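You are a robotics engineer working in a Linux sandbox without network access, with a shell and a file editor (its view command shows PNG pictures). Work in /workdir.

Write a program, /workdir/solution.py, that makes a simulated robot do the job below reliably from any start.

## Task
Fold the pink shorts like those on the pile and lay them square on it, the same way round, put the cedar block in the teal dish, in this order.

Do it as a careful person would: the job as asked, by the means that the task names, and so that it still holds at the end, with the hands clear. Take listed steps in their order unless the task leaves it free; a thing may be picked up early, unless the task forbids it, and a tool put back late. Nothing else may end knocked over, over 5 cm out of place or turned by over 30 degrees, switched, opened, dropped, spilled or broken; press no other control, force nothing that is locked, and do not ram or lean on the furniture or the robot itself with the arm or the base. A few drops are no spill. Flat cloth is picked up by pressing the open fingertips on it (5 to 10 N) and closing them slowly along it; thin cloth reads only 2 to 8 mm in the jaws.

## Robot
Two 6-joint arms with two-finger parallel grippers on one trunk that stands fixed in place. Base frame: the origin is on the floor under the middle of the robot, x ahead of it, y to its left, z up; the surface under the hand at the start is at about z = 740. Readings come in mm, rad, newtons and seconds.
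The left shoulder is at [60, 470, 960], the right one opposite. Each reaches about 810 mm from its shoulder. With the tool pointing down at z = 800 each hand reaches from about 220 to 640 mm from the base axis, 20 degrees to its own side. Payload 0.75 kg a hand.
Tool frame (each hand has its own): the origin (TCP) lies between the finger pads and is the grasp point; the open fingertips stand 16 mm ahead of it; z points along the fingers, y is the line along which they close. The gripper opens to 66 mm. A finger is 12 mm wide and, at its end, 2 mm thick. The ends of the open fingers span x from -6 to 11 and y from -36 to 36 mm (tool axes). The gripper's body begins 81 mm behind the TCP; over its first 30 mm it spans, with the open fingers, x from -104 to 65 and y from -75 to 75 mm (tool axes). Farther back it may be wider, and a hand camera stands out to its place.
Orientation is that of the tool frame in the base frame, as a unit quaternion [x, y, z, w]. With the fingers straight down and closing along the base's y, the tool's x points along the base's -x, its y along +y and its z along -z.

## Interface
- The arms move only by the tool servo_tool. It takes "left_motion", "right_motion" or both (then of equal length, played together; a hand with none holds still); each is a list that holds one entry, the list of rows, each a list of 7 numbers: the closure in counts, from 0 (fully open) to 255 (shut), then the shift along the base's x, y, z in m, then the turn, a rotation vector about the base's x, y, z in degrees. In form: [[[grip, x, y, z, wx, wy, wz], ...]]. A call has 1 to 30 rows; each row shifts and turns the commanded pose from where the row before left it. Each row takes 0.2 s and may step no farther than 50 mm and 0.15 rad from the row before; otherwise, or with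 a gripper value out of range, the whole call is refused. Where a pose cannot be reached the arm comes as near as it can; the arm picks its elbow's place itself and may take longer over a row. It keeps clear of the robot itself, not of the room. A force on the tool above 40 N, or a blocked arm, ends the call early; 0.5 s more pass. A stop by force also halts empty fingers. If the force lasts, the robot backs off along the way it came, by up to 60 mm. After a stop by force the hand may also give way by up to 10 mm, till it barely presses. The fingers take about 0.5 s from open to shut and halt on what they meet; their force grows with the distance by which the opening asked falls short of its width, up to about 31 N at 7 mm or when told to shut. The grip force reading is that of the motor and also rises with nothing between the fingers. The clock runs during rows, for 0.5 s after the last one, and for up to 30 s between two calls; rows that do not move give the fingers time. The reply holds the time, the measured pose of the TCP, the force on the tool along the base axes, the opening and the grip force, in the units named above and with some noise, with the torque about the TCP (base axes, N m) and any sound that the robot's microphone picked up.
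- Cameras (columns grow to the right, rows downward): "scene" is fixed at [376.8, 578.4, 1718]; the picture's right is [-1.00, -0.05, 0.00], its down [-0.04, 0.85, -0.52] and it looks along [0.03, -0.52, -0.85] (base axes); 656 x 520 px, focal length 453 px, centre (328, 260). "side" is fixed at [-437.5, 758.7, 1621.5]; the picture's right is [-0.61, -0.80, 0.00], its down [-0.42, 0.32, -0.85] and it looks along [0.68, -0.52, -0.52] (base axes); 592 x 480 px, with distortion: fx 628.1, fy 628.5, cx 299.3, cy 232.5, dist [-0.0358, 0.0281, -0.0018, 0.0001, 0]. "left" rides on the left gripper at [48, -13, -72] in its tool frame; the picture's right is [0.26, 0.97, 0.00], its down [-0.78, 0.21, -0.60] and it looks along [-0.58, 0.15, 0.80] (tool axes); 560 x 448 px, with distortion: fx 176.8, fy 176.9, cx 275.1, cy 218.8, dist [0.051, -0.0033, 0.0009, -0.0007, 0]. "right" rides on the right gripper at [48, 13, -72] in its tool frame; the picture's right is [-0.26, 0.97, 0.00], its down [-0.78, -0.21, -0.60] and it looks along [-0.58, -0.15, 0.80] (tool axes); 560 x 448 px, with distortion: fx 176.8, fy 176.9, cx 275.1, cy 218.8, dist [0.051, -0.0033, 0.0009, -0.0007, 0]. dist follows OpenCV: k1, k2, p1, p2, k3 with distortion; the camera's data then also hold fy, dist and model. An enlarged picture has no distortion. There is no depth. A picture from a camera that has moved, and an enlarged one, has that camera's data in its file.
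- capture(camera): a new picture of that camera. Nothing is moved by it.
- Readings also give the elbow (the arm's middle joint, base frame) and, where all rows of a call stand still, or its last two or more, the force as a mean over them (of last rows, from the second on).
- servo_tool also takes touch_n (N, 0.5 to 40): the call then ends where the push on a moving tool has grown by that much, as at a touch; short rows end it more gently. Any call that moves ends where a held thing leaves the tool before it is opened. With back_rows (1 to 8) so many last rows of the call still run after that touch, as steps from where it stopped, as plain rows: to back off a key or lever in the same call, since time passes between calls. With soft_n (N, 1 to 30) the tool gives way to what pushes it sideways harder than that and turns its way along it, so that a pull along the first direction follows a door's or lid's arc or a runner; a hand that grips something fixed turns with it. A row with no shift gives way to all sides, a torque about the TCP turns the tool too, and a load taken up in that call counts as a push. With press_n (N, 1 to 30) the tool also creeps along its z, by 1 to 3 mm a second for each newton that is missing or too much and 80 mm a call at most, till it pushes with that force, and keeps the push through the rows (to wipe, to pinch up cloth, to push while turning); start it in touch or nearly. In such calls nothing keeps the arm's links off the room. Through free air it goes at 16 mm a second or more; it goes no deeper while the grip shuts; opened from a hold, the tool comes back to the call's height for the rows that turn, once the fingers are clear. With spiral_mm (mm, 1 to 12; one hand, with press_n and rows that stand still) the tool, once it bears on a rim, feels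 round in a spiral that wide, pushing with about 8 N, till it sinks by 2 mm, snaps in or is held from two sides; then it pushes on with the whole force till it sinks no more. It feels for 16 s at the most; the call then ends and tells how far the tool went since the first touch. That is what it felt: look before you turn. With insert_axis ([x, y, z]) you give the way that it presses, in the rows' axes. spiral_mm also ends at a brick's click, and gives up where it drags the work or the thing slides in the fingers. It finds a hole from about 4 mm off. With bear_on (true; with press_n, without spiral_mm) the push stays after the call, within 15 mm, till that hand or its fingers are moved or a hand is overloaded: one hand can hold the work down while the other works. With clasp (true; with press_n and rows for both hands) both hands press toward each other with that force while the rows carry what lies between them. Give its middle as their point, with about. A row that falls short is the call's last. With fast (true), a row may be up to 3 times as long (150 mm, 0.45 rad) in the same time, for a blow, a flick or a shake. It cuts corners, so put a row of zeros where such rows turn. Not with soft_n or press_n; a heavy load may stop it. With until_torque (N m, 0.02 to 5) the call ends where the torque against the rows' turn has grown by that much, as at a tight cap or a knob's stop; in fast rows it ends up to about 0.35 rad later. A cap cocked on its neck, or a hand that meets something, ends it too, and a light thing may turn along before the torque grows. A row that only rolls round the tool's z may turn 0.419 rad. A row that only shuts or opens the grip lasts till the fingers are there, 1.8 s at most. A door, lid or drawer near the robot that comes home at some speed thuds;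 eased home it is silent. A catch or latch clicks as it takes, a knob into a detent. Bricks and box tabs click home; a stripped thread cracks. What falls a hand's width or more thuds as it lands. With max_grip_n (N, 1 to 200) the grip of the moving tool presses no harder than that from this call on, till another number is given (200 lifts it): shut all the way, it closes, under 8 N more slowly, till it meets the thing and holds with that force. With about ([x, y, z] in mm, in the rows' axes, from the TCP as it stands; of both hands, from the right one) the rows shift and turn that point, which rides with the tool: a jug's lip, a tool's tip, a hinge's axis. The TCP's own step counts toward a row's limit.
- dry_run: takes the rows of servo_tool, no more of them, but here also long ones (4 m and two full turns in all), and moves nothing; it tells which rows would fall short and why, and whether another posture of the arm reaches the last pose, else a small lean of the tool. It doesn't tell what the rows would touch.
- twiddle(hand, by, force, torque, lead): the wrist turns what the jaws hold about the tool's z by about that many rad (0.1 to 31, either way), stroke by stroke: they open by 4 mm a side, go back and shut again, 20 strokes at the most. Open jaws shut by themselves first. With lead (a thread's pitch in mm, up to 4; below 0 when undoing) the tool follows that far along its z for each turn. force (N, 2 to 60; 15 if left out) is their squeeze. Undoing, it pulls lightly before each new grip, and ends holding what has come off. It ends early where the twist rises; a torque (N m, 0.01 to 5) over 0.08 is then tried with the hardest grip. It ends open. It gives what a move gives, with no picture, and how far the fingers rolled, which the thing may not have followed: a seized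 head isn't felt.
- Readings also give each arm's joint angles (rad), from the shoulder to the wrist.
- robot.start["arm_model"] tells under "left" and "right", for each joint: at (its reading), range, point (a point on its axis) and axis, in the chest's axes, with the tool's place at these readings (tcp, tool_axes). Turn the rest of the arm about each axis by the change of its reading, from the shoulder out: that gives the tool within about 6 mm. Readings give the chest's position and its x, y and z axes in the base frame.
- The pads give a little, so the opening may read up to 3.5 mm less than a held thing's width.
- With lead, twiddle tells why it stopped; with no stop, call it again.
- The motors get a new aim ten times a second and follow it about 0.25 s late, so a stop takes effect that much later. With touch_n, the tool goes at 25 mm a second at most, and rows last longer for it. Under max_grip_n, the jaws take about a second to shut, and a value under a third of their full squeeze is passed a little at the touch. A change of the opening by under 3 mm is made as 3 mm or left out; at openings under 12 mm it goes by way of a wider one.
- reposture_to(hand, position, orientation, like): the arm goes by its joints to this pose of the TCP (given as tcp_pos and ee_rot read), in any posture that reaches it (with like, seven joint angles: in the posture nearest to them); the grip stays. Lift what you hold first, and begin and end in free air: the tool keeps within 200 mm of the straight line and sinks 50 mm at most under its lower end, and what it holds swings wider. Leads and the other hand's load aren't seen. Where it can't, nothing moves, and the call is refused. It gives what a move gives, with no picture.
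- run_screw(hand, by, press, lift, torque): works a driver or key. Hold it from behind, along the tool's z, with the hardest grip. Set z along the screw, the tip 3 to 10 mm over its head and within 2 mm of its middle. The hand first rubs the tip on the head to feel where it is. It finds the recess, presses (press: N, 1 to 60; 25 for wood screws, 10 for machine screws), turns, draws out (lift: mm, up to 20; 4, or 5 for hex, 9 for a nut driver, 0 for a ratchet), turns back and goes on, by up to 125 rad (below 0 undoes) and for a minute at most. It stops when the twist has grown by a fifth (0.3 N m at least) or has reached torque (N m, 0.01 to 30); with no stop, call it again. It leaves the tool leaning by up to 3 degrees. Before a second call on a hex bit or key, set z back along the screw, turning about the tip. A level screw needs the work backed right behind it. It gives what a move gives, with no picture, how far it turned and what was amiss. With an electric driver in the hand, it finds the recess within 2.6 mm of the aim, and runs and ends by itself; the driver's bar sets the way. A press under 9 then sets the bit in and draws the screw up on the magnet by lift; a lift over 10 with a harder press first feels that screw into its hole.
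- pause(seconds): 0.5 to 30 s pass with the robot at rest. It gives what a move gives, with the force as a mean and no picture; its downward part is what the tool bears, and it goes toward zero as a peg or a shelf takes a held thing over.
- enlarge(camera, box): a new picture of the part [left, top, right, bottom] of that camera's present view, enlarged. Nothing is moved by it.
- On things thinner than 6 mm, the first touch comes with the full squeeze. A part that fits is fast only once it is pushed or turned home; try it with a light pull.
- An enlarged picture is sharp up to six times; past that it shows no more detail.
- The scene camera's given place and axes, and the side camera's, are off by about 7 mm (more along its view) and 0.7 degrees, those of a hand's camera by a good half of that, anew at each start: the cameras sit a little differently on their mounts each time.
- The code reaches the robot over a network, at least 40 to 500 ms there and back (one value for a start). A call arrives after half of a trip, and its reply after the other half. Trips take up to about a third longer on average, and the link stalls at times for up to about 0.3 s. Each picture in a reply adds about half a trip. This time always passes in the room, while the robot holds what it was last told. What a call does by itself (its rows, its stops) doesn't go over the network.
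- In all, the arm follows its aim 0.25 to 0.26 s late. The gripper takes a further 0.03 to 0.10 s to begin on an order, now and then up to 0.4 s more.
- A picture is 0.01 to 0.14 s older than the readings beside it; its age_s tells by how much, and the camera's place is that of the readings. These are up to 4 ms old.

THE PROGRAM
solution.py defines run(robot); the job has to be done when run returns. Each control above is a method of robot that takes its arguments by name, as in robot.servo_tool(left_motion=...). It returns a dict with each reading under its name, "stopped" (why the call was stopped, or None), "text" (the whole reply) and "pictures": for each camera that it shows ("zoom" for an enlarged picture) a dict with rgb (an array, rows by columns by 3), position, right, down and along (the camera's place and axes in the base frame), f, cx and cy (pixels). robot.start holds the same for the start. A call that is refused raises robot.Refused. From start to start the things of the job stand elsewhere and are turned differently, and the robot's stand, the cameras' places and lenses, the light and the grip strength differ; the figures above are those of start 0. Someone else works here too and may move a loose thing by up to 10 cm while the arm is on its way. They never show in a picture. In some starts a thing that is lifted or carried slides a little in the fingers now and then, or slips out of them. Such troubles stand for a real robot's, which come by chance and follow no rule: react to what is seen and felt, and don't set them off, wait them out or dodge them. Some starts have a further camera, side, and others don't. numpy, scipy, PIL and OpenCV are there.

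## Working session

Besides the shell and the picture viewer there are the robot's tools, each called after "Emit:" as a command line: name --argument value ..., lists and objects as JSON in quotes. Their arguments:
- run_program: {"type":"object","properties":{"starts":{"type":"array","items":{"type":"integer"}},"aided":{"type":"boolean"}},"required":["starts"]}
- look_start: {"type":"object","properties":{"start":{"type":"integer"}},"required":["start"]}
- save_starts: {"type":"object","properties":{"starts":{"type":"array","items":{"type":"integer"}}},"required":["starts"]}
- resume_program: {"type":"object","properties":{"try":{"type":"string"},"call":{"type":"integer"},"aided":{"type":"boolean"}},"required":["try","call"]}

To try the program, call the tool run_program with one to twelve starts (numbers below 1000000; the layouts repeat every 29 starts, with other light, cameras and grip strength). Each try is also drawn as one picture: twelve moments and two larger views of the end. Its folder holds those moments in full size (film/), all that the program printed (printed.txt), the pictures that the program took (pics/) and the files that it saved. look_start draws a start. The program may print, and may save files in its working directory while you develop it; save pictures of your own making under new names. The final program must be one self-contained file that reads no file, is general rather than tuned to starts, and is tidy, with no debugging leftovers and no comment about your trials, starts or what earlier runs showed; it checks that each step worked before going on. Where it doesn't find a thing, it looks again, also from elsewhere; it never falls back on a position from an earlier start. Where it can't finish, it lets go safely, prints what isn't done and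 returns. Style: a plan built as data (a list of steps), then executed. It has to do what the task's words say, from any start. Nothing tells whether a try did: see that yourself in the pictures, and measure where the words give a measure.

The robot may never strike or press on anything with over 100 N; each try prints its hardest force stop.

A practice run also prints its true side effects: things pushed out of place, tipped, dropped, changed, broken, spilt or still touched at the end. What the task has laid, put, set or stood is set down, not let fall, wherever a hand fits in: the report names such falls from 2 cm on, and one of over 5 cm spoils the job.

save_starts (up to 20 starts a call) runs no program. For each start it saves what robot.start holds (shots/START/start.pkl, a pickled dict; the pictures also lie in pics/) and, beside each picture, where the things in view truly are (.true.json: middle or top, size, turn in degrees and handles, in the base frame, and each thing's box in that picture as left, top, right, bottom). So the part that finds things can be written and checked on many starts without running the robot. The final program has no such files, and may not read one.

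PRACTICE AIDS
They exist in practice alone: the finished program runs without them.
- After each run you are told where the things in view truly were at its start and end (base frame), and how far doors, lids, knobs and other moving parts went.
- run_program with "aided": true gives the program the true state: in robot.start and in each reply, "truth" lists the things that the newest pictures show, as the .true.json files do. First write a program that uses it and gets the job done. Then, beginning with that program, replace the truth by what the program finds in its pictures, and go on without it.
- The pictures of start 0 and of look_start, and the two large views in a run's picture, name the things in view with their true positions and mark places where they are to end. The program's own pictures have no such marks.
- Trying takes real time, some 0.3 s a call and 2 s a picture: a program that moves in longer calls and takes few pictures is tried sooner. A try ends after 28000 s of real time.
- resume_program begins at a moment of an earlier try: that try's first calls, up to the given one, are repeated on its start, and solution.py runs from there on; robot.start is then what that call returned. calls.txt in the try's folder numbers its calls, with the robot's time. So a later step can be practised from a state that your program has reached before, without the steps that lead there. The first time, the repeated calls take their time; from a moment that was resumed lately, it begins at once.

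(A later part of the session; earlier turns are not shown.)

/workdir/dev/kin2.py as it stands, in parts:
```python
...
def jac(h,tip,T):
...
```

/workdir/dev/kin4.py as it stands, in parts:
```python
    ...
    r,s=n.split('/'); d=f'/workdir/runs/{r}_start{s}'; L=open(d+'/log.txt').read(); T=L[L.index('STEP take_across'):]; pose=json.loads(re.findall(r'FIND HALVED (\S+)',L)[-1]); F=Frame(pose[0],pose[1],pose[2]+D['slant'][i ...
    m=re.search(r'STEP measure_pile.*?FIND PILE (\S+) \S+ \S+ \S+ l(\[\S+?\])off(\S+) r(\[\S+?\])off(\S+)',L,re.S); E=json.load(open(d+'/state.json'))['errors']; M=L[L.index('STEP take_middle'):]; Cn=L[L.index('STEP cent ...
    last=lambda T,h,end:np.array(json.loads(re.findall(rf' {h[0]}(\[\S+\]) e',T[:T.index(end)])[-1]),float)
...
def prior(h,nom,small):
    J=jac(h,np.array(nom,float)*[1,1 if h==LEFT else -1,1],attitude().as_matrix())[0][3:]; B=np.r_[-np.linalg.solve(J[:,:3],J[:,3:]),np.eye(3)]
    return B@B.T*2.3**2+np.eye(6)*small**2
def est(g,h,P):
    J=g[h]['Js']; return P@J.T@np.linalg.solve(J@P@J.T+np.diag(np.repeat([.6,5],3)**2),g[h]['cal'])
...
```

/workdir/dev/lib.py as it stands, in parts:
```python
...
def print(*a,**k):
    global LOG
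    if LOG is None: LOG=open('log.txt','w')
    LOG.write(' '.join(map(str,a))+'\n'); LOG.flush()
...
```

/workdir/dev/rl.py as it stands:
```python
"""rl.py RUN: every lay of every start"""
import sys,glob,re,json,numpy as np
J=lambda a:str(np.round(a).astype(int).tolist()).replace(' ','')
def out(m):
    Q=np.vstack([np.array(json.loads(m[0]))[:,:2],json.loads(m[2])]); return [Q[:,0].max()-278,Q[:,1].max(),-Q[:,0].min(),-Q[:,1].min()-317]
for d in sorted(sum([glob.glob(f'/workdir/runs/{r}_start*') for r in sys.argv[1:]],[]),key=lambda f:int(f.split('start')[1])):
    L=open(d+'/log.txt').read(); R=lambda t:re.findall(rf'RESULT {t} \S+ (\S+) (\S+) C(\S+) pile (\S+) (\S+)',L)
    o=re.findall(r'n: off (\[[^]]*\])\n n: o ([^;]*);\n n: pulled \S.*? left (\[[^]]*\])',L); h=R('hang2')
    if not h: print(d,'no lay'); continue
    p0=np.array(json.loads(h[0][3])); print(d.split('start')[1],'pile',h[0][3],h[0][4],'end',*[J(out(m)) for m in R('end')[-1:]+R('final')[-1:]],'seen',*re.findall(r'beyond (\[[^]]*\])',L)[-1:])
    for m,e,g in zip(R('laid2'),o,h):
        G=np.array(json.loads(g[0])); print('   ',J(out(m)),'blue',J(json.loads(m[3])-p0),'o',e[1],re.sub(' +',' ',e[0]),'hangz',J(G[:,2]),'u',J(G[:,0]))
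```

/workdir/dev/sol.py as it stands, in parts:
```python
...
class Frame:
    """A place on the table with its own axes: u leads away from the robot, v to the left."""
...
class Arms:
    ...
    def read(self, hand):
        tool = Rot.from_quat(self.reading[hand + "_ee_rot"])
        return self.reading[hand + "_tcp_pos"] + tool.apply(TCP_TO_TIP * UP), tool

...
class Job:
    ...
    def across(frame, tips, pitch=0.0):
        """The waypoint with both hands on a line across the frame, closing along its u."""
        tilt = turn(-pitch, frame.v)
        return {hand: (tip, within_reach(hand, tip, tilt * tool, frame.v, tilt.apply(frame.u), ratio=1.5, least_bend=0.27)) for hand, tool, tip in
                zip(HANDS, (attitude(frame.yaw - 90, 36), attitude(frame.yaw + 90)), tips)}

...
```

```bash
cd /workdir; python3 dev/mv.py top 3 520 039 15,25,31 44 218; cp dev/v.png dev/v1.png; grep -H "FIND SHORTS\|FIND JOINED\|SNAP pressed" runs/03[3-9]_start*/log.txt | grep -E "start(44|218|131|106|10|39|12|21|108)/" | cut -c1-150
```

```text
runs/033_start39/log.txt: FIND SHORTS [700.6,92.0,8.2]  0.9 0.97 l[0.4,-0.1,0.1,-4.0,3.8,9.0]off[-3,4,9] r[0.6,-0.5,-0.6,-1.4,-0.5,-2.5]off[-4,0,-2]
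runs/033_start39/log.txt: FIND JOINED [720.0,84.7,6.4,39.8,7.0,-0.9,-3.4]  0.9 0.91 l[-0.8,-1.2,-0.5,3.7,-3.8,1.9]off[5,-3,1] r[0.8,-0.9,1.3,-5.0,2.0,
runs/033_start39/log.txt: SNAP pressed 36 [[254,-245,742],[190,285,741],[677,274,745],[722,-119,749]] [705,76,743] 767.0
runs/033_start39/log.txt: FIND SHORTS [620.1,-10.2,-3.7]  0.74 0.43 l[0.2,0.2,-0.2,-0.1,-0.7,4.6]off[1,0,4] r[0.3,-0.3,0.0,-0.6,-0.6,-0.9]off[-3,0,0]
runs/033_start39/log.txt: FIND JOINED [644.9,20.4,1.8,43.5,7.6,7.4,-6.7]  0.71 0.49 l[-1.6,0.7,0.2,-2.4,-0.9,5.1]off[-1,-1,5] r[1.2,-0.6,-0.3,-0.1,1.5
runs/035_start10/log.txt: FIND SHORTS [687.3,87.4,8.5]  0.87 0.84 l[0.1,0.1,0.8,-4.7,2.3,5.8]off[-5,2,3] r[0.2,-0.3,-0.1,-2.2,-1.5,-1.4]off[-1,-1,-6]
runs/035_start10/log.txt: FIND JOINED [704.9,79.1,6.8,46.8,9.0,-4.4,-11.1]  0.87 0.73 l[-0.8,-0.6,-0.3,1.1,-2.2,0.7]off[1,-3,-2] r[0.5,-0.9,1.1,-7.1,2
runs/035_start10/log.txt: SNAP pressed 35 [[245,-247,742],[178,277,740],[668,270,745],[716,-123,749]] [700,72,743] 765.0
runs/035_start21/log.txt: FIND SHORTS [662.1,81.9,5.3]  0.89 0.84 l[-0.1,-0.3,0.4,-1.3,1.9,-1.2]off[0,11,1] r[0.1,-0.2,0.0,-1.1,-1.3,0.8]off[-2,-3,1]
runs/035_start21/log.txt: FIND JOINED [672.2,82.6,3.9,34.7,0.7,16.8,-3.4]  0.84 0.69 l[-0.6,-0.6,-0.1,3.4,-3.7,-3.4]off[5,5,-1] r[-0.7,-1.4,1.7,-8.8,-
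runs/035_start21/log.txt: SNAP pressed 33 [[187,-220,742],[159,306,742],[651,268,745],[672,-126,749]] [669,69,743] 756.0
runs/036_start10/log.txt: FIND SHORTS [687.0,87.9,8.6]  0.87 0.84 l[0.1,0.1,0.8,-4.9,2.4,5.1]off[-5,1,3] r[0.1,-0.3,-0.1,-2.4,-1.2,-1.1]off[-1,0,-5]
runs/036_start10/log.txt: FIND JOINED [701.9,76.6,6.6,44.1,12.1,-4.8,-9.3]  0.87 0.74 l[-0.8,-0.5,-0.3,0.6,-2.2,0.3]off[0,-3,-2] r[0.7,-0.5,0.6,-8.8,3
runs/036_start10/log.txt: SNAP pressed 35 [[245,-247,742],[178,277,740],[668,269,745],[716,-123,749]] [700,72,743] 765.0
runs/036_start21/log.txt: FIND SHORTS [661.7,82.1,5.4]  0.9 0.83 l[-0.1,-0.3,0.5,-1.5,1.7,-0.8]off[0,11,1] r[0.1,-0.2,0.1,-0.8,-1.2,0.5]off[-1,-3,0]
runs/036_start21/log.txt: FIND JOINED [666.7,81.7,3.1,27.8,1.0,17.6,-9.6]  0.83 0.69 l[-0.7,-0.1,-0.3,1.6,-3.6,-2.9]off[3,5,-1] r[-0.8,-1.2,0.9,-4.4,-
runs/036_start21/log.txt: SNAP pressed 33 [[187,-220,742],[158,302,742],[649,269,745],[672,-125,749]] [668,70,743] 756.0
runs/037_start106/log.txt: FIND SHORTS [700.0,91.4,9.4]  0.86 0.83 l[0.4,0.1,0.9,-7.3,-1.3,7.2]off[-11,2,12] r[-0.3,-0.2,-0.2,-1.2,-0.7,-0.2]off[3,-5,
runs/037_start106/log.txt: FIND JOINED [710.2,60.7,4.9,40.7,14.6,-12.1,-13.2]  0.82 0.72 l[-0.6,-1.5,1.2,4.2,3.3,6.5]off[1,7,11] r[0.5,-0.3,-0.4,-9.8,
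runs/037_start106/log.txt: SNAP pressed 30 [[249,-245,742],[181,278,740],[666,276,744],[724,-115,749]] [705,80,743] 767.0
runs/037_start106/log.txt: SNAP pressed 82 [[172,-26,766],[166,-12,721],[611,65,742],[653,18,758]] [662,194,741] 771.0
runs/037_start108/log.txt: FIND SHORTS [645.7,89.1,5.9]  0.91 0.88 l[-0.0,-0.4,0.3,-2.4,3.8,0.8]off[-6,10,2] r[0.3,-0.4,0.2,-0.6,0.7,0.3]off[-1,0,-5]
runs/037_start108/log.txt: FIND JOINED [645.1,82.1,2.2,14.1,-0.9,20.4,-14.7]  0.81 0.59 l[-0.5,0.6,-1.1,-2.4,-0.3,4.4]off[-6,6,6] r[-1.4,-0.6,0.4,-0.9
runs/037_start108/log.txt: SNAP pressed 30 [[188,-220,742],[158,304,742],[650,269,745],[673,-125,749]] [668,71,743] 756.0
runs/037_start108/log.txt: SNAP pressed 80 [[198,-14,758],[202,-19,741],[656,81,741],[677,21,749]] [673,211,741] 768.0
runs/037_start131/log.txt: FIND SHORTS [696.9,91.9,8.8]  0.85 0.81 l[0.3,0.3,0.3,-6.1,1.4,9.4]off[-6,6,13] r[-0.2,-0.2,-0.5,-0.3,0.2,-0.9]off[-3,-4,7]
runs/037_start131/log.txt: FIND JOINED [710.8,70.6,5.4,53.1,7.2,-2.7,-16.5]  0.83 0.75 l[1.3,-1.3,1.0,5.1,4.6,3.2]off[5,9,7] r[-0.8,-0.9,0.2,-3.7,-3.3
runs/037_start131/log.txt: SNAP pressed 35 [[237,-235,742],[184,286,741],[660,253,777],[713,-123,749]] [705,71,743] 782.0
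runs/037_start131/log.txt: SNAP pressed 92 [[183,-88,749],[239,-110,745],[639,29,741],[654,-25,750]] [639,166,741] 781.0
runs/038_start12/log.txt: FIND SHORTS [654.4,95.6,8.7]  0.89 0.85 l[0.1,-0.1,1.3,-1.6,5.4,6.4]off[0,4,5] r[0.4,-0.5,-0.3,-3.9,-1.6,-0.8]off[-6,0,-6]
runs/038_start12/log.txt: FIND JOINED [676.7,85.7,7.5,45.2,8.6,0.3,-5.2]  0.87 0.73 l[0.1,-1.2,-0.1,4.3,-0.8,2.0]off[5,-3,0] r[1.0,-0.9,1.1,-10.4,1.2,
runs/038_start12/log.txt: SNAP pressed 32 [[211,-237,742],[141,287,742],[635,276,745],[679,-112,749]] [665,83,743] 756.0
runs/038_start12/log.txt: SNAP pressed 82 [[181,-25,760],[170,-23,741],[614,93,742],[659,39,758]] [662,217,741] 770.0
runs/038_start44/log.txt: FIND SHORTS [693.8,93.0,9.4]  0.84 0.7 l[0.1,0.1,0.2,-2.0,1.9,6.6]off[-4,5,8] r[-0.3,-0.4,-0.2,-0.6,-0.6,-0.8]off[0,-10,-1]
runs/038_start44/log.txt: FIND JOINED [697.2,72.8,4.4,29.4,0.1,8.4,-20.2]  0.77 0.54 l[1.1,-0.9,1.1,3.9,3.5,0.8]off[2,6,2] r[-0.8,-0.1,-0.0,-2.0,-3.7,
runs/038_start44/log.txt: SNAP pressed 31 [[237,-241,742],[180,284,741],[655,255,778],[710,-121,749]] [700,73,743] 783.0
runs/038_start44/log.txt: SNAP pressed 82 [[184,-73,758],[200,-86,741],[585,101,743],[658,-19,749]] [669,171,757] 774.0
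runs/039_start218/log.txt: FIND SHORTS [691.8,89.0,8.9]  0.86 0.78 l[0.2,0.0,0.1,-1.9,1.1,5.4]off[-1,2,3] r[-0.3,-0.3,-0.4,-1.4,-1.2,-0.3]off[0,-9,1]
runs/039_start218/log.txt: FIND JOINED [692.0,70.7,5.3,37.2,-0.2,4.0,-26.3]  0.82 0.6 l[0.8,-0.9,1.3,4.2,3.4,1.4]off[5,4,-1] r[-1.3,-0.6,-0.2,-4.8,-2.
runs/039_start218/log.txt: SNAP pressed 31 [[244,-247,742],[178,285,741],[653,256,778],[711,-120,749]] [699,74,743] 783.0
runs/039_start218/log.txt: SNAP pressed 83 [[207,-92,763],[200,-92,741],[651,15,741],[676,-10,748]] [670,174,743] 777.0
runs/039_start44/log.txt: FIND SHORTS [697.0,94.5,9.5]  0.83 0.73 l[0.1,0.3,0.3,-5.6,2.7,9.3]off[-7,5,11] r[-0.2,-0.5,-0.5,0.1,-0.6,-1.2]off[1,-10,-1]
runs/039_start44/log.txt: FIND JOINED [693.2,76.1,0.7,-5.4,-0.0,12.9,-25.2]  0.77 0.53 l[0.9,-0.6,1.1,3.4,3.0,-0.3]off[2,6,1] r[-0.9,-0.1,-0.4,-1.7,-4
runs/039_start44/log.txt: SNAP pressed 31 [[241,-238,742],[180,286,740],[655,257,779],[712,-118,749]] [701,75,743] 783.0
runs/039_start44/log.txt: FIND SHORTS [703.5,93.6,11.0]  0.61 0.41 l[0.4,-0.8,0.3,1.1,1.0,1.2]off[-1,4,3] r[-0.1,-0.3,0.4,-1.3,-1.7,1.7]off[0,-11,2]
runs/039_start44/log.txt: FIND JOINED [700.2,96.6,18.2,60.5,14.5,-12.6,-4.0]  0.74 0.63 l[-0.4,-1.3,1.1,3.6,1.8,3.4]off[2,4,5] r[-0.9,-0.3,0.7,-2.6,-1
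runs/039_start44/log.txt: SNAP pressed 80 [[286,-304,742],[164,155,704],[627,238,754],[729,-102,751]] [691,76,754] 775.0
runs/039_start44/log.txt: SNAP pressed 133 [[183,-29,750],[182,-38,722],[636,32,741],[637,-8,770]] [657,186,753] 774.0
```

View /workdir/dev/v1.png

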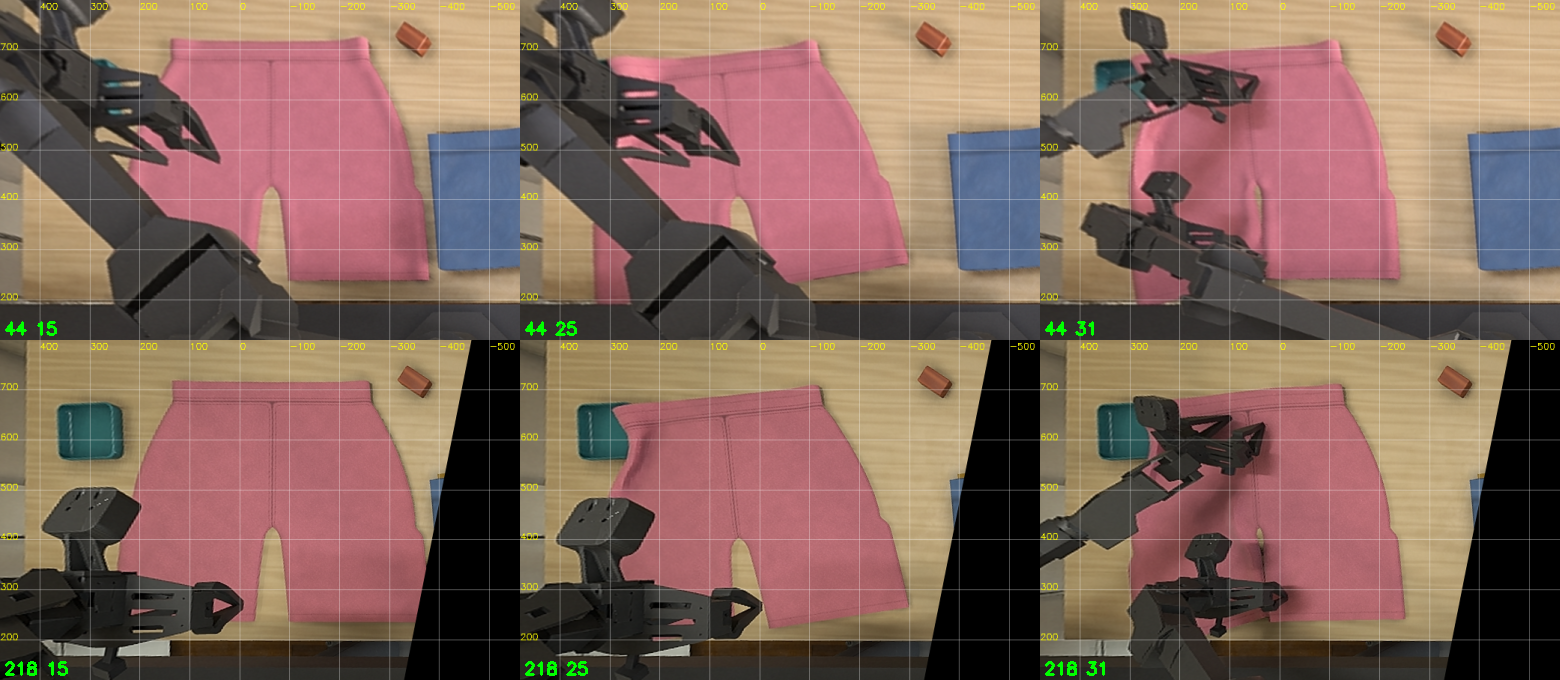

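```bash
cd /workdir/dev; cat wd5.py | head -40; cat wd4.py | head -30; cat wd3.py | head -40
```

```text
import io,contextlib
with contextlib.redirect_stdout(io.StringIO()):
    from wd4 import *
Y=[]
for n in N:
    r,s=n.split('/'); L=open(f'/workdir/runs/{r}_start{s}/log.txt').read(); c=re.search(r' CAL .*',L)[0]; o={}
    for h in('left','right','scene'):
        e=json.loads(re.search(h+r'(\[\S+?\])',c)[1]); o.update({h[0].upper()+k:v for k,v in zip(('rx','ry','rz','tx','ty','tz'),e)})
    p=json.load(open(sorted(glob.glob(f'/workdir/runs/{r}_start{s}/pics/*scene.json'))[0])); pos=p.get('position') or p.get('pos'); o.update(camx=pos[0],camy=pos[1],side=float('side[' in c))
    T=L[L.index('STEP take_middle'):]; z=re.findall(r' l\[\S+,(\d+)\] e',T[:T.index('SNAP pressed')])[-1]; o['lzmid']=float(z); o['rzmid']=float(re.findall(r' r\[\S+,(\d+)\] e',T[:T.index('SNAP pressed')])[-1])
    Y.append(o)
for k in Y[0]: D[k]=np.array([x[k] for x in Y],float)
D['Lry2']=D['Lry']+D['lsk']; D['Rry2']=D['Rry']+D['rsk']
C=lambda a,b:round(np.corrcoef(a,b)[0,1],2)
if __name__=='__main__':
  for k in list(Y[0])+['Lry2','Rry2','loffz','roffz','lsk','rsk','fe0','fe1','slant','dev','Hv','Sv','lz','rz','gS','zS','dW']: print(f'{k:6} {D[k].mean():7.1f} sd {D[k].std():5.1f} y {C(y,D[k]):5} lz {C(D["lz"],D[k]):5} rz {C(D["rz"],D[k]):5} gS {C(D["gS"],D[k]):5}')
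  for ks in(('lz','rz','dev'),('lz','rz','slant'),('lz','rz','angp'),('lz','rz','fe0','dev'),('lz','rz','fe0','slant','dev','Hv'),('lz','rz','Hv','Sv','angp')): print(fit(ks))
  pool=[k for k in D if k not in 'W1 W Wseen hangW Hv Hu dH Sv Su Wv dW Wu gS gW gH vS vH zS zH'.split()]
  for n in(2,3): print(*sorted(fit(k) for k in itertools.combinations(pool,n))[:4],sep='\n')
from wd3 import *
X=[]
for n in N:
    r,s=n.split('/'); L=open(f'/workdir/runs/{r}_start{s}/log.txt').read(); T=L[L.index('STEP take_across'):]; pose=json.loads(re.findall(r'FIND HALVED (\S+)',L)[-1]); F=sol.Frame(*pose[:3]); o={}
    for h in 'lr':
        pat=rf' {h}(\[\S+\]) e(\S+) F(\S+) w=(\S+) g=\S+ M(\S+) a(\S+) tilt=(\S+)'
        A=[[np.array(json.loads(x),float) for x in m] for m in re.findall(pat,T[:T.index('SNAP pressed')])]; B=[[np.array(json.loads(x),float) for x in m] for m in re.findall(pat,T[T.index('SNAP pressed'):T.index('SNAP test2')])]
        free,pr,p2,shut,up=A[0],A[-1],B[3],B[4],B[5]; sg=1 if h=='l' else -1
        o.update({h+'u':F.local(pr[0])[0],h+'u2':F.local(p2[0])[0],h+'du':F.local(shut[0])[0]-F.local(p2[0])[0],h+'tilt':pr[6]*sg,h+'tilt2':shut[6]*sg,h+'My':(pr[4]-free[4])@F.v,h+'My2':p2[4]@F.v,h+'ay':(pr[5]-free[5])@F.v,h+'ay2':(shut[5]-p2[5])@F.v,h+'Fz':p2[2][2],h+'z':p2[0][2],h+'w1':B[0][3],h+'g1':shut[2]@F.u})
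    m=re.search(r'STEP measure_pile.*?FIND PILE \S+ \S+ \S+ \S+ l(\[\S+?\])off(\S+) r(\[\S+?\])off(\S+)',L,re.S); l,lo,r_,ro=[np.array(json.loads(x)) for x in m.groups()]
    o.update(lsk=l[1],rsk=r_[1],loff=lo[0],roff=ro[0],loffz=lo[2],roffz=ro[2]); X.append(o)
for k in X[0]: D[k]=np.array([x[k] for x in X],float)
D['du']=D['lu']-D['ru']; D['du2']=D['lu2']-D['ru2']; D['angp']=-np.degrees(D['du2']/D['span']); D['dev']=D['angp']-D['slant']
ks=list(X[0])+['du','du2','angp','dev']
for k in ks: print(f'{k}: {D[k].mean():.2f} sd {D[k].std():.2f} y {np.corrcoef(y,D[k])[0,1]:.2f} gS {np.corrcoef(D["gS"],D[k])[0,1]:.2f} gW {np.corrcoef(D["gW"]-D["gH"],D[k])[0,1]:.2f}')
def fit(ks):
    M=np.c_[np.ones(len(y)),np.array([D[k] for k in ks]).T]; c=np.linalg.lstsq(M,y,rcond=None)[0]; h=np.einsum('ij,ji->i',M,np.linalg.pinv(M)); return ((y-M@c)/(1-h)).std().round(1),ks,c.round(2).tolist()
pool=ks+'slant yaw y x fe0 fe1 fe2 b2 b3 wl wr span'.split()
for n in(1,2,3,4): print(*min(fit(k) for k in itertools.combinations(pool,n)))
print(fit(('fe0','slant')),fit(('fe0','dev')),fit(('fe0','slant','dev','Hv')))
import sys,glob,re,json,itertools,numpy as np
sys.path.insert(0,'/workdir/dev'); import sol
rows=[];N=[]
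for d in sorted(sum([glob.glob(f'/workdir/runs/{r}_start*') for r in sys.argv[1:]],[])):
    L=open(d+'/log.txt').read(); run=int(d.split('/')[-1][:3])
    if 'SNAP laid2' not in L or 'loosen:' in L or 'RESULT end' not in L: continue
    T=L[L.index('STEP take_across'):]; S=lambda t:np.array((lambda m:json.loads(m[1])+[json.loads(m[2])])(re.search(rf'SNAP {t} \d+ (\S+) (\S+)',T)),float)
    tip=lambda h,t:np.array(json.loads(re.findall(rf' {h}(\[\S+\]) e',T[:T.index('SNAP '+t)])[-1]),float)
    pose=json.loads(re.findall(r'FIND HALVED (\S+)',L)[-1]); F=sol.Frame(*pose[:3]); fe=F.local(sol.HALVED.place(pose,[(0,0,0),(sol.CROSS,-17,0),(-480,-30,0)]))[:,1]
    P,Q,H=S('pressed'),S('test2'),S('hang2'); p,q=F.local(P),F.local(Q); l,r=F.local(tip('l','shut')),F.local(tip('r','shut'))
    def ext(m):
        E=np.vstack([np.array(json.loads(m[0]))[:,:2],json.loads(m[2])]); return np.ptp(E[:,1])-317
    W1=ext(re.findall(r'RESULT laid2 \S+ (\S+) (\S+) C(\S+) pile',L)[0]); W=ext(re.findall(r'RESULT end \S+ (\S+) (\S+) C(\S+) pile',L)[-1]); seen=np.array(re.search(r'beyond \[([^]]*)\]',L)[1].split(),float)
    m=re.findall(r'RESULT hang2 \S+ (\S+) (\S+) C(\S+) pile',L)[0]; h=np.array(json.loads(m[0]))
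    slant=np.clip((fe[:2].max()-18)/8,-4,1) if run<39 else np.clip(fe[:2].max()/20-2.6,-4,-1)
    w=re.findall(r' w=(\S+)',re.findall(r'take_across:.*',T)[0])
    rows.append(dict(W1=W1,W=W,Wseen=seen[1]+seen[3],hangW=ext(m),slant=slant,ang=-np.degrees(np.arctan2(l[0]-r[0],l[1]-r[1])),yaw=pose[2],y=pose[1],x=pose[0],fe0=fe[0],fe1=fe[1],fe2=fe[2],b2=pose[5],b3=(pose+[0])[6],Hv=p[:2,1].min(),Hu=p[:2,0].mean(),dH=p[1,1]-p[0,1],Sv=p[4,1],Su=p[4,0],Wv=p[2:4,1].mean(),dW=p[2,1]-p[3,1],Wu=p[2:4,0].mean(),
       gS=(p-q)[4,0],gW=(p-q)[2:4,0].mean(),gH=(q-p)[:2,0].mean(),vS=(q-p)[4,1],vH=(q-p)[:2,1].mean(),zS=h[4,2]-h[2:4,2].mean(),zH=h[:2,2].mean()-h[2:4,2].mean(),wl=float(w[0]),wr=float(w[1]),span=l[1]-r[1])); N.append(d.split('/')[-1].replace('_start','/'))
D={k:np.array([r[k] for r in rows]) for k in rows[0]}; y=(D['W1']+D['W']+D['Wseen'])/3
if __name__=='__main__':
    print(' '*8,*[f'{k:>4.4}' for k in D])
    for i in np.argsort(y): print(f'{N[i]:8}',*[f'{D[k][i]:4.0f}' for k in D])
    print('sd      ',*[f'{D[k].std():4.1f}' for k in D]); print('corr    ',*[f'{100*np.corrcoef(y,D[k])[0,1]:4.0f}' for k in D]); print(len(y),y.mean(),y.std())
    def fit(ks):
        M=np.c_[np.ones(len(y)),np.array([D[k] for k in ks]).T]; c=np.linalg.lstsq(M,y,rcond=None)[0]; h=np.einsum('ij,ji->i',M,np.linalg.pinv(M)); return ((y-M@c)/(1-h)).std().round(1),ks,c.round(2).tolist()
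    for pool in('slant ang yaw y x fe0 fe1 fe2 b2 b3 wl wr span',' '.join(list(D)[4:]),' '.join(list(D)[3:])):
        for n in(1,2,3,4): print(*min(fit(k) for k in itertools.combinations(pool.split(),n)))
```

```bash
cd /workdir/dev; cat > kin5.py <<'E'
from kin4 import *
nom=(400,200,740)
for h in HANDS:
    P=prior(h,nom,.1); k=h[0]; u=np.array([g['F'].u for g in G]); v=np.array([g['F'].v for g in G]); A=[];B=[];Cc=[]
    for g,n in zip(G,N):
        r,s=n.split('/'); L=open(f'/workdir/runs/{r}_start{s}/log.txt').read(); T=L[L.index('STEP measure_pile'):]
        tip=np.array(json.loads(re.search(rf' {k}(\[\S+\]) e',T)[1]),float); yaw=json.loads(re.search(r'FIND PILE (\S+)',T)[1])[2]
        tool=Job.across(Frame(0,0,yaw),[tip,tip])[h][1]; d=est(g,h,P); Jm=jac(h,tip,tool.as_matrix())[0]
        A.append(g[h]['Jc']@d-g[h]['used']); B.append((g[h]['Jc']-Jm)@d); Cc.append(g[h]['Jc']@d+g[h]['cal']-g[h]['Js']@d-g[h]['used'])
    for nm,e in(('A',np.array(A)),('B',np.array(B)),('C',np.array(Cc))):
        D[k+nm+'u']=(e[:,3:]*u).sum(1); D[k+nm+'v']=(e[:,3:]*v).sum(1); D[k+nm+'t']=(e[:,:3]*v).sum(1); D[k+nm+'y']=e[:,2]
        print(h,nm,*[f'{q} {D[k+nm+q].mean():.1f}±{D[k+nm+q].std():.1f} ({C(y,D[k+nm+q])})' for q in 'uvty'])
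print(len(y),y.mean(),y.std())
for nm in 'ABC':
    D['t'+nm]=D['angp']-np.degrees((D['l'+nm+'u']-D['r'+nm+'u'])/D['span'])
    print(nm,fit(('t'+nm,'fe0')),fit(('l'+nm+'u','fe0','angp')),fit(('l'+nm+'u','r'+nm+'u','fe0','angp')),fit(('l'+nm+'u','l'+nm+'t','r'+nm+'t','fe0','angp')),sep='\n  ')
E
python3 kin5.py 037 038 039
```

```text
left A u 5.3±5.8 (0.7) v -6.1±7.1 (-0.06) t -0.6±0.9 (-0.56) y 0.4±1.6 (0.48)
left B u 3.1±3.8 (0.59) v -1.9±2.9 (0.09) t -0.8±1.2 (-0.67) y 0.4±1.1 (0.68)
left C u 5.9±6.7 (0.73) v -2.8±5.4 (0.22) t -0.5±0.8 (-0.57) y 0.4±1.6 (0.48)
right A u 1.4±2.7 (-0.15) v 0.1±3.2 (0.06) t -0.2±0.5 (0.26) y 0.2±0.7 (-0.42)
right B u 0.5±3.0 (0.56) v -1.8±2.7 (-0.48) t -0.1±0.8 (0.35) y 0.0±0.2 (-0.01)
right C u 3.2±3.5 (0.33) v -2.0±3.1 (-0.3) t -0.0±0.5 (0.43) y 0.2±0.7 (-0.39)
35 -0.628571428571428 14.205916815269555
A
  (np.float64(10.5), ('tA', 'fe0'), [-10.41, -3.52, 0.53])
  (np.float64(10.8), ('lAu', 'fe0', 'angp'), [-10.67, 1.64, 0.23, -1.27])
  (np.float64(9.9), ('lAu', 'rAu', 'fe0', 'angp'), [-6.61, 1.66, -1.73, 0.28, -0.67])
  (np.float64(11.1), ('lAu', 'lAt', 'rAt', 'fe0', 'angp'), [-10.92, 1.52, -1.17, 3.31, 0.2, -1.49])
B
  (np.float64(13.8), ('tB', 'fe0'), [0.87, -0.66, 0.51])
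  (np.float64(12.1), ('lBu', 'fe0', 'angp'), [-8.46, 2.08, 0.28, -1.44])
  (np.float64(12.1), ('lBu', 'rBu', 'fe0', 'angp'), [-9.35, 1.7, 1.51, 0.14, -1.57])
  (np.float64(11.8), ('lBu', 'lBt', 'rBt', 'fe0', 'angp'), [-6.84, -1.42, -11.58, -0.24, 0.22, -1.05])
C
  (np.float64(11.6), ('tC', 'fe0'), [-7.62, -3.16, 0.5])
  (np.float64(10.3), ('lCu', 'fe0', 'angp'), [-15.86, 1.76, 0.14, -2.46])
  (np.float64(10.6), ('lCu', 'rCu', 'fe0', 'angp'), [-15.63, 1.76, -0.07, 0.15, -2.44])
  (np.float64(10.7), ('lCu', 'lCt', 'rCt', 'fe0', 'angp'), [-16.21, 1.8, 1.08, 3.74, 0.09, -2.59])
```

```bash
cd /workdir; python3 dev/rl.py 039; python3 dev/rl.py 038; python3 dev/wd3.py 037 038 039 | head -40 | cut -c1-100
```

```text
/workdir/runs/039_start6 no lay
9 pile [338,-218] 14.0 end [0,-5,-24,18] [0,-10,-23,15] seen [-1.  1. -9.  1.]
    [-1,-6,-53,18] blue [-1,-1] o 2 -2 -0.4 [ 4 -5 -4 -7 -2 2 -2 -4] hangz [47,63,-3,37,40] u [265,300,313,380,361]
14 pile [398,-191] 9.0 end [3,-12,-5,6] [3,-12,-5,6] seen [ 0.  0. -1. -1.]
    [0,-31,-32,15] blue [-2,0] o -1 -16 -1.1 [ 1 -6 -4 -22 -26 16 -1 -9] hangz [57,53,4,31,16] u [261,276,296,367,356]
    [3,-18,-36,5] blue [-4,-1] o 1 -5 -1.3 [ 4 -5 -4 -12 -16 -3 0 -8] hangz [55,52,3,29,20] u [264,276,312,355,352]
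44 pile [386,-219] 8.0 end [13,8,-14,7] [14,-2,-14,14] seen [11. 14.  0.  2.]
    [-1,-13,-35,23] blue [-3,0] o 3 -25 0.1 [ 2 -13 -4 -16 45 6 0] hangz [57,40,2,37,34] u [287,297,321,380,393]
    [4,1,-31,12] blue [-5,-1] o 1 -13 -1.1 [ 4 -19 -4 1 31 7 -3] hangz [57,40,-2,35,38] u [268,274,317,367,374]
    [9,10,-36,5] blue [-8,-2] o 1 -6 -0.8 [ 6 -17 -4 10 21 9 -6] hangz [59,40,-6,33,34] u [267,268,319,364,382]
55 pile [397,-200] 9.0 end [4,2,-6,-10] [4,0,-6,-9] seen [  1.  12.  -4. -19.]
    [4,-2,-35,-10] blue [-2,0] o -0 4 -1.0 [ -7 -2 -4 1 -8 -14 2 -8] hangz [67,48,22,32,9] u [277,305,292,360,334]
129 pile [367,-227] 6.0 end [-6,3,5,19] [-6,0,5,22] seen [-0.  4.  7.  6.]
    [-6,-10,-15,24] blue [-1,0] o -1 -10 -0.6 [ 0 -10 -4 -19 -11 10] hangz [79,79,14,32,28] u [295,317,309,361,344]
    [-7,3,-20,18] blue [-2,-1] o -1 -3 -1.5 [-3 -7 -4 -7] hangz [75,76,10,26,25] u [281,302,292,338,332]
200 pile [403,-201] 9.0 end [4,-17,-7,5] [2,-20,-7,8] seen [-0. -4. -2. -5.]
    [3,-17,-42,5] blue [-1,-1] o 0 0 -1.7 [ 5 -5 -4 -5 -7 -5 0 -10] hangz [52,63,15,35,26] u [284,313,290,360,344]
203 pile [360,-193] 2.0 end [1,-14,0,4] [1,-14,1,5] seen [ -2.  -0.   4. -12.]
    [0,-2,-35,-16] blue [-1,0] o 2 12 -0.3 [ 1 -1 -4 -2 1 -35 -5 -2] hangz [89,67,21,18,9] u [248,273,263,331,325]
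    [0,-14,-33,3] blue [-2,0] o 1 1 -0.1 [ 0 -3 -4 -11 -8 -14 -8 -1] hangz [80,60,10,15,16] u [266,295,291,338,318]
216 pile [371,-223] 6.0 end [1,2,-11,15] [1,2,-13,17] seen [ 0. 14.  1.  9.]
    [1,1,-22,15] blue [-1,0] o -0 -6 -0.0 [ -1 -10 -4 -8 4 16 -6 0] hangz [66,61,6,22,23] u [257,273,297,351,347]
218 pile [392,-237] 7.0 end [51,-8,-26,6] [51,-7,-30,16] seen [31. 13. -5. -1.]
    [8,-29,-31,28] blue [-16,-1] o 1 -13 -1.7 [ -1 -10 -4 -19 -17 20 1 0] hangz [50,17,7,15,28] u [254,282,313,354,368]
    [53,4,-35,-3] blue [-18,-2] o 7 16 -3.9 [-20 -22 -4 -2 22 19 39] hangz [45,-21,11,21,40] u [276,336,381,347,367]
    [51,-7,-34,6] blue [-19,-2] o 7 4 -7.8 [-20 -18 -4 -12 9 7 30 33] hangz [42,-24,-6,15,31] u [263,348,353,325,342]
223 pile [348,-229] 4.0 end [-6,-1,-3,24] [-7,-4,-2,26] seen [-2.  3.  2.  9.]
    [-7,-2,-38,23] blue [-1,0] o -1 -5 -0.4 [-3 -9 -4 -4 2 17 -8 -1] hangz [47,61,10,48,39] u [247,297,310,355,344]
229 pile [394,-191] 8.0 end [4,-10,-11,-6] [4,-10,-10,-5] seen [-1.  0. -2. -2.]
    [-1,-14,-39,-3] blue [-3,0] o -2 -5 -2.2 [ -2 -3 -4 -5 -23 0 -2 -13] hangz [65,49,27,34,-3] u [274,284,333,362,339]
    [2,-12,-41,-6] blue [-4,0] o 0 -2 -1.9 [ 0 -3 -4 -3 -19 -5 1 -9] hangz [64,48,25,34,7] u [282,292,334,362,313]
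2 pile [378,-194] 9.0 end [0,-5,-26,-14] [1,-8,-25,-9] seen [  8.  -8. -10. -13.]
    [-6,-11,-24,-22] blue [-4,0] o -1 -4 -1.7 [ -5 -5 -11 1] hangz [72,37,25,38,8] u [269,303,300,382,340]
    [-2,-6,-32,-14] blue [-5,-1] o 1 -4 -0.8 [ -2 -4 -10 -1] hangz [63,31,18,34,15] u [269,299,330,379,322]
6 pile [413,-234] 4.0 end [4,-2,-3,-10] seen [-1. -3.  4. -8.]
    [-3,-25,-23,14] blue [0,0] o -5 -17 -5.3 [ 4 -14 -13 -25 24 -2 -16] hangz [95,83,29,63,45] u [193,211,258,295,301]
    [-8,-15,-20,2] blue [-1,0] o -11 -8 -2.4 [ -8 -20 -19 -18 2 -9 -18] hangz [58,45,-2,40,7] u [187,217,290,324,287]
    [4,-2,-26,-11] blue [-1,0] o 1 -0 -0.1 [ -1 -3 -12 -7 -11 -4 -4] hangz [82,68,17,63,3] u [203,233,305,341,294]
9 pile [387,-206] 11.0 end [-7,0,-14,12] [-7,-5,-13,17] seen [-1.  9. -9.  1.]
    [-9,-8,-42,11] blue [0,0] o 2 -3 0.2 [ 0 0 -5 -6 2 -4 -6] hangz [62,54,6,38,40] u [270,313,303,364,392]
    [-8,-4,-42,12] blue [-1,-1] o 1 -0 -0.6 [ 1 -2 -1 -1 2 -6 -5] hangz [60,52,7,33,39] u [296,332,302,356,371]
12 pile [424,-195] 10.0 end [7,-16,-13,-9] [3,-16,-2,-7] seen [-1. -8.  1. -8.]
    [4,-22,-24,0] blue [-2,-1] o 0 -12 -1.6 [ 1 -8 -25 -24 4 -2 -4] hangz [73,56,10,25,7] u [272,288,297,361,346]
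    [6,-16,-25,-9] blue [-3,-1] o -0 -5 -0.2 [ 2 -12 -20 -22 -15 -2 -5] hangz [72,54,5,23,7] u [264,278,300,349,331]
14 pile [419,-193] 10.0 end [20,-15,-29,-4] [23,-13,-30,-7] seen [ -2.   2.  -0. -10.]
    [6,-30,-29,15] blue [-3,-1] o -0 -20 -1.6 [ -4 -5 -24 -31 20 3 -7] hangz [62,54,12,23,7] u [235,256,282,352,324]
    [20,-15,-51,-5] blue [-25,-3] o -0 -4 -0.3 [ -3 -4 -11 -14 -4 -2 -8] hangz [56,51,8,20,5] u [267,279,309,348,315]
44 pile [413,-237] 7.0 end [7,3,-7,23] [7,3,-7,22] seen [ 1. 10.  1. 16.]
    [5,-21,-32,38] blue [-3,0] o 1 -36 -0.8 [ -1 -9 -18 62 4 -4] hangz [46,55,3,29,37] u [269,307,282,363,396]
    [7,5,-33,21] blue [-6,-1] o 1 -10 0.4 [ 0 -10 6 24 2 -6] hangz [47,56,-7,29,26] u [270,305,298,367,353]
55 pile [423,-199] 10.0 end [32,-18,-31,-4] [33,-6,-32,-3] seen [ -0.   1.   1. -15.]
    [34,-15,-60,-10] blue [-28,0] o 1 -1 -0.9 [ 0 -5 -6 -20 -12 3 -6] hangz [71,50,20,30,6] u [276,302,306,352,333]
    [32,-17,-61,-4] blue [-30,0] o -0 -6 -1.3 [ 0 -4 -8 -24 -4 0 -9] hangz [68,46,19,25,12] u [298,328,324,364,360]
87 pile [361,-200] 1.0 end [7,-4,-15,-8] [6,-8,-14,-4] seen [  0.   3.   6. -10.]
    [4,12,-27,-21] blue [-1,0] o -0 11 0.1 [ -5 -11 -5 14 -24 -1 0] hangz [82,56,2,18,12] u [249,276,288,359,355]
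    [7,-8,-29,-8] blue [-3,0] o -1 -2 -1.3 [ -4 -10 -20 -5 -8 -4 -1] hangz [77,51,-4,18,17] u [256,280,301,361,342]
92 pile [355,-234] 0.0 end [1,3,-11,-14] [1,1,-11,-11] seen [ -1.  12.  -2. -19.]
    [1,2,-29,-15] blue [-1,0] o -0 -2 -0.3 [-1 -8 -9 -4] hangz [73,50,15,24,7] u [267,294,308,358,351]
    [2,1,-32,-14] blue [-4,0] o -1 2 -1.9 [ -1 -10 -5 -3] hangz [66,38,5,21,5] u [272,295,324,364,350]
129 pile [368,-224] 5.0 end [-6,-8,8,25] [-6,-8,1,25] seen [-1. -5.  7.  9.]
    [-9,-1,-17,18] blue [-1,-1] o -0 -10 1.9 [ 1 -10 -12 -3 17] hangz [81,79,16,25,23] u [278,297,291,341,325]
    [-7,4,-17,14] blue [-3,-1] o -1 13 -1.8 [-2 -7 6] hangz [77,77,11,21,28] u [267,284,280,324,332]
    [-6,-8,-16,25] blue [-4,-1] o -1 -8 0.5 [ 0 -10 -13 -5 11] hangz [76,75,12,25,36] u [283,298,300,339,345]
161 pile [413,-212] 9.0 end [9,-9,-45,-8] [10,-9,-44,-7] seen [  3.  -0. -12.  -9.]
    [8,-13,-47,-5] blue [-4,-1] o -1 -7 -2.4 [-11 -6 -6 -15 9 6 -1] hangz [39,36,6,26,1] u [275,302,283,358,338]
    [10,-13,-51,-8] blue [-7,-1] o -0 -5 -1.5 [-11 -2 -4 -12 7 4 -2] hangz [38,34,2,25,4] u [290,311,292,353,321]
165 pile [359,-221] 3.0 end [2,6,-9,10] [2,4,-8,12] seen [-8.  9. -0. 11.]
    [2,-2,-44,14] blue [-2,-1] o 1 -9 -1.4 [-3 -3 -4 0 27 -2 -2] hangz [40,64,4,40,40] u [283,331,315,342,368]
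    [1,5,-43,10] blue [-5,-1] o -1 -5 -0.4 [-4 -6 4 8 25 -5 -5] hangz [40,59,1,38,40] u [271,317,314,348,353]
           W1    W Wsee hang slan  ang  yaw    y    x  fe0  fe1  fe2   b2   b3   Hv   Hu   dH   Sv  
038/2     -33  -19  -21  -69   -4   -7   -8  230  684  -20  -40  -56  -34    8 -312 -476   10  -26  
038/12    -22  -25  -16  -65   -4   -6   -5  246  671  -28  -43  -55  -26    2 -315 -469    1  -30  
038/55    -25  -22  -14  -43   -3   -4   -5  230  673   -6  -16  -23  -20    2 -302 -475   23  -13  
037/108   -21  -20  -20  -44   -3   -4   -8  232  688   -7  -34  -57  -43   -9 -317 -447   -4  -22  
037/132   -19  -17  -11  -42   -3   -3   -8  210  694   -5  -27  -44  -37   -4 -311 -468  -12   -1  
037/142   -30  -25   11  -57   -4   -5   -3  271  667  -53  -51  -46   -8  -19 -308 -477    6  -53  
038/161   -18  -17   -9  -24   -3   -3   -5  217  684   -6  -24  -39  -35   -1 -314 -476  -28   -5  
038/14    -15  -19   -8  -35   -4   -2   -4  249  691  -27  -38  -46  -32    1 -323 -471   -8  -27  
039/203   -18  -10  -12  -40   -3   -5   -5  242  679  -12  -23  -29  -13    8 -312 -467   13  -14  
039/229   -17  -16   -2  -33   -3   -5   -9  220  677  -12  -34  -52  -32   11 -314 -460   14  -16  
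038/6     -11  -12  -11  -31   -1   -2   -6  196  660   11  -24  -53  -39    7 -316 -407   -1   -4  
039/200   -12  -12   -9  -19   -3   -4   -9  216  688   -1  -25  -43  -31   -4 -314 -471   -4   -7  
038/92    -13  -11   -7  -47   -2   -3   -3  215  677    6  -18  -37  -38   16 -302 -459  -11    5  
038/87     -9  -12   -7  -53   -4   -5   -5  232  687  -13  -28  -39  -21   -3 -299 -468   -4  -14  
039/55    -12   -8   -7  -32   -3   -3   -5  231  669   -9  -19  -25  -21   -3 -303 -471   20  -11  
039/14    -16   -6   -1  -34   -4   -5   -7  238  695  -21  -39  -52  -28    2 -318 -473   -5  -17  
037/145    -7   -7    1  -36   -4   -5   -6  249  687  -16  -37  -55  -23    2 -322 -464   -7  -29  
037/63      3    2   -4  -27   -3   -3   -1  235  672   -2  -22  -39  -26    3 -304 -472  -20   -9  
037/136    -6    6    4  -16   -1   -1   -2  228  682   13  -17  -42  -27   -6 -306 -464    1   -4  
039/218    -1   -2   12  -42   -3   -2   -7  183  698  -10  -44  -72  -44    5 -334 -457   -1  -13  
037/74      2    0    8  -32   -4   -5   -8  212  685  -11  -32  -49  -30    8 -313 -480   -9   -3  
037/58      9   10   -1  -40   -4   -9   -8  234  685  -15  -35  -50  -16   10 -311 -469  -11  -22  
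037/100     7   13    0  -35   -3   -4   -5  221  698   -3  -28  -49  -35   -1 -317 -476   11  -10  
038/9       3   12   10  -29   -2   -1    4  258  668    2  -23  -43   -3  -35 -303 -455   -2  -17  
039/9      12   13    2   -3   -3   -4   -5  229  682   -3  -27  -47  -20    1 -326 -464  -33   -6  
038/129    17   17    4  -14   -3   -4   -3  226  683   -5  -25  -42  -24   -2 -308 -469   -4    1  
039/44     10   15   16  -55   -3   -6   -9  196  680  -10  -37  -60  -40   -1 -306 -457   -9  -13  
037/131    10   13   19  -45   -3   -1   -8  174  681   -9  -39  -64  -57   19 -345 -426  -14  -14  
037/106    11   12   20  -32   -4   -5   -8  199  682  -21  -26  -27  -25    5 -291 -479   13   -8  
039/129    14   22   10  -10   -3   -3   -2  236  679   -9  -28  -44  -23   -0 -313 -469   -2   -8  
038/165    12   16   20  -22    0    1   -5  220  687   18  -16  -45  -16  -12 -325 -455   -8   -9  
039/223    21   23   12  -10   -2   -1   -3  227  684   19  -14  -42  -15  -29 -322 -455   10  -16  
039/216    16   17   23  -37   -3   -4   -1  235  674    0  -26  -47  -37    5 -308 -468   -8   -1  
038/44     17   26   26  -46   -3   -2   -9  175  693   -3  -35  -61  -36    4 -335 -455  -10   -7  
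037/78     22   23   35  -20   -1   -1   -6  208  693   10  -19  -43  -42  -12 -324 -469   14  -14  
sd       15.5 15.8 13.6 15.0  1.0  2.0  2.7 21.4  8.9 13.6  9.0 10.5 11.1 10.7 10.7 14.2 12.4 10.8  
corr       97   97   90   47   37   34   12  -38   21   44   23  -14   -4  -17  -27   12  -13   34  
35 -0.628571428571428 14.205916815269555
13.4 ('fe0',) [2.74, 0.46]
```

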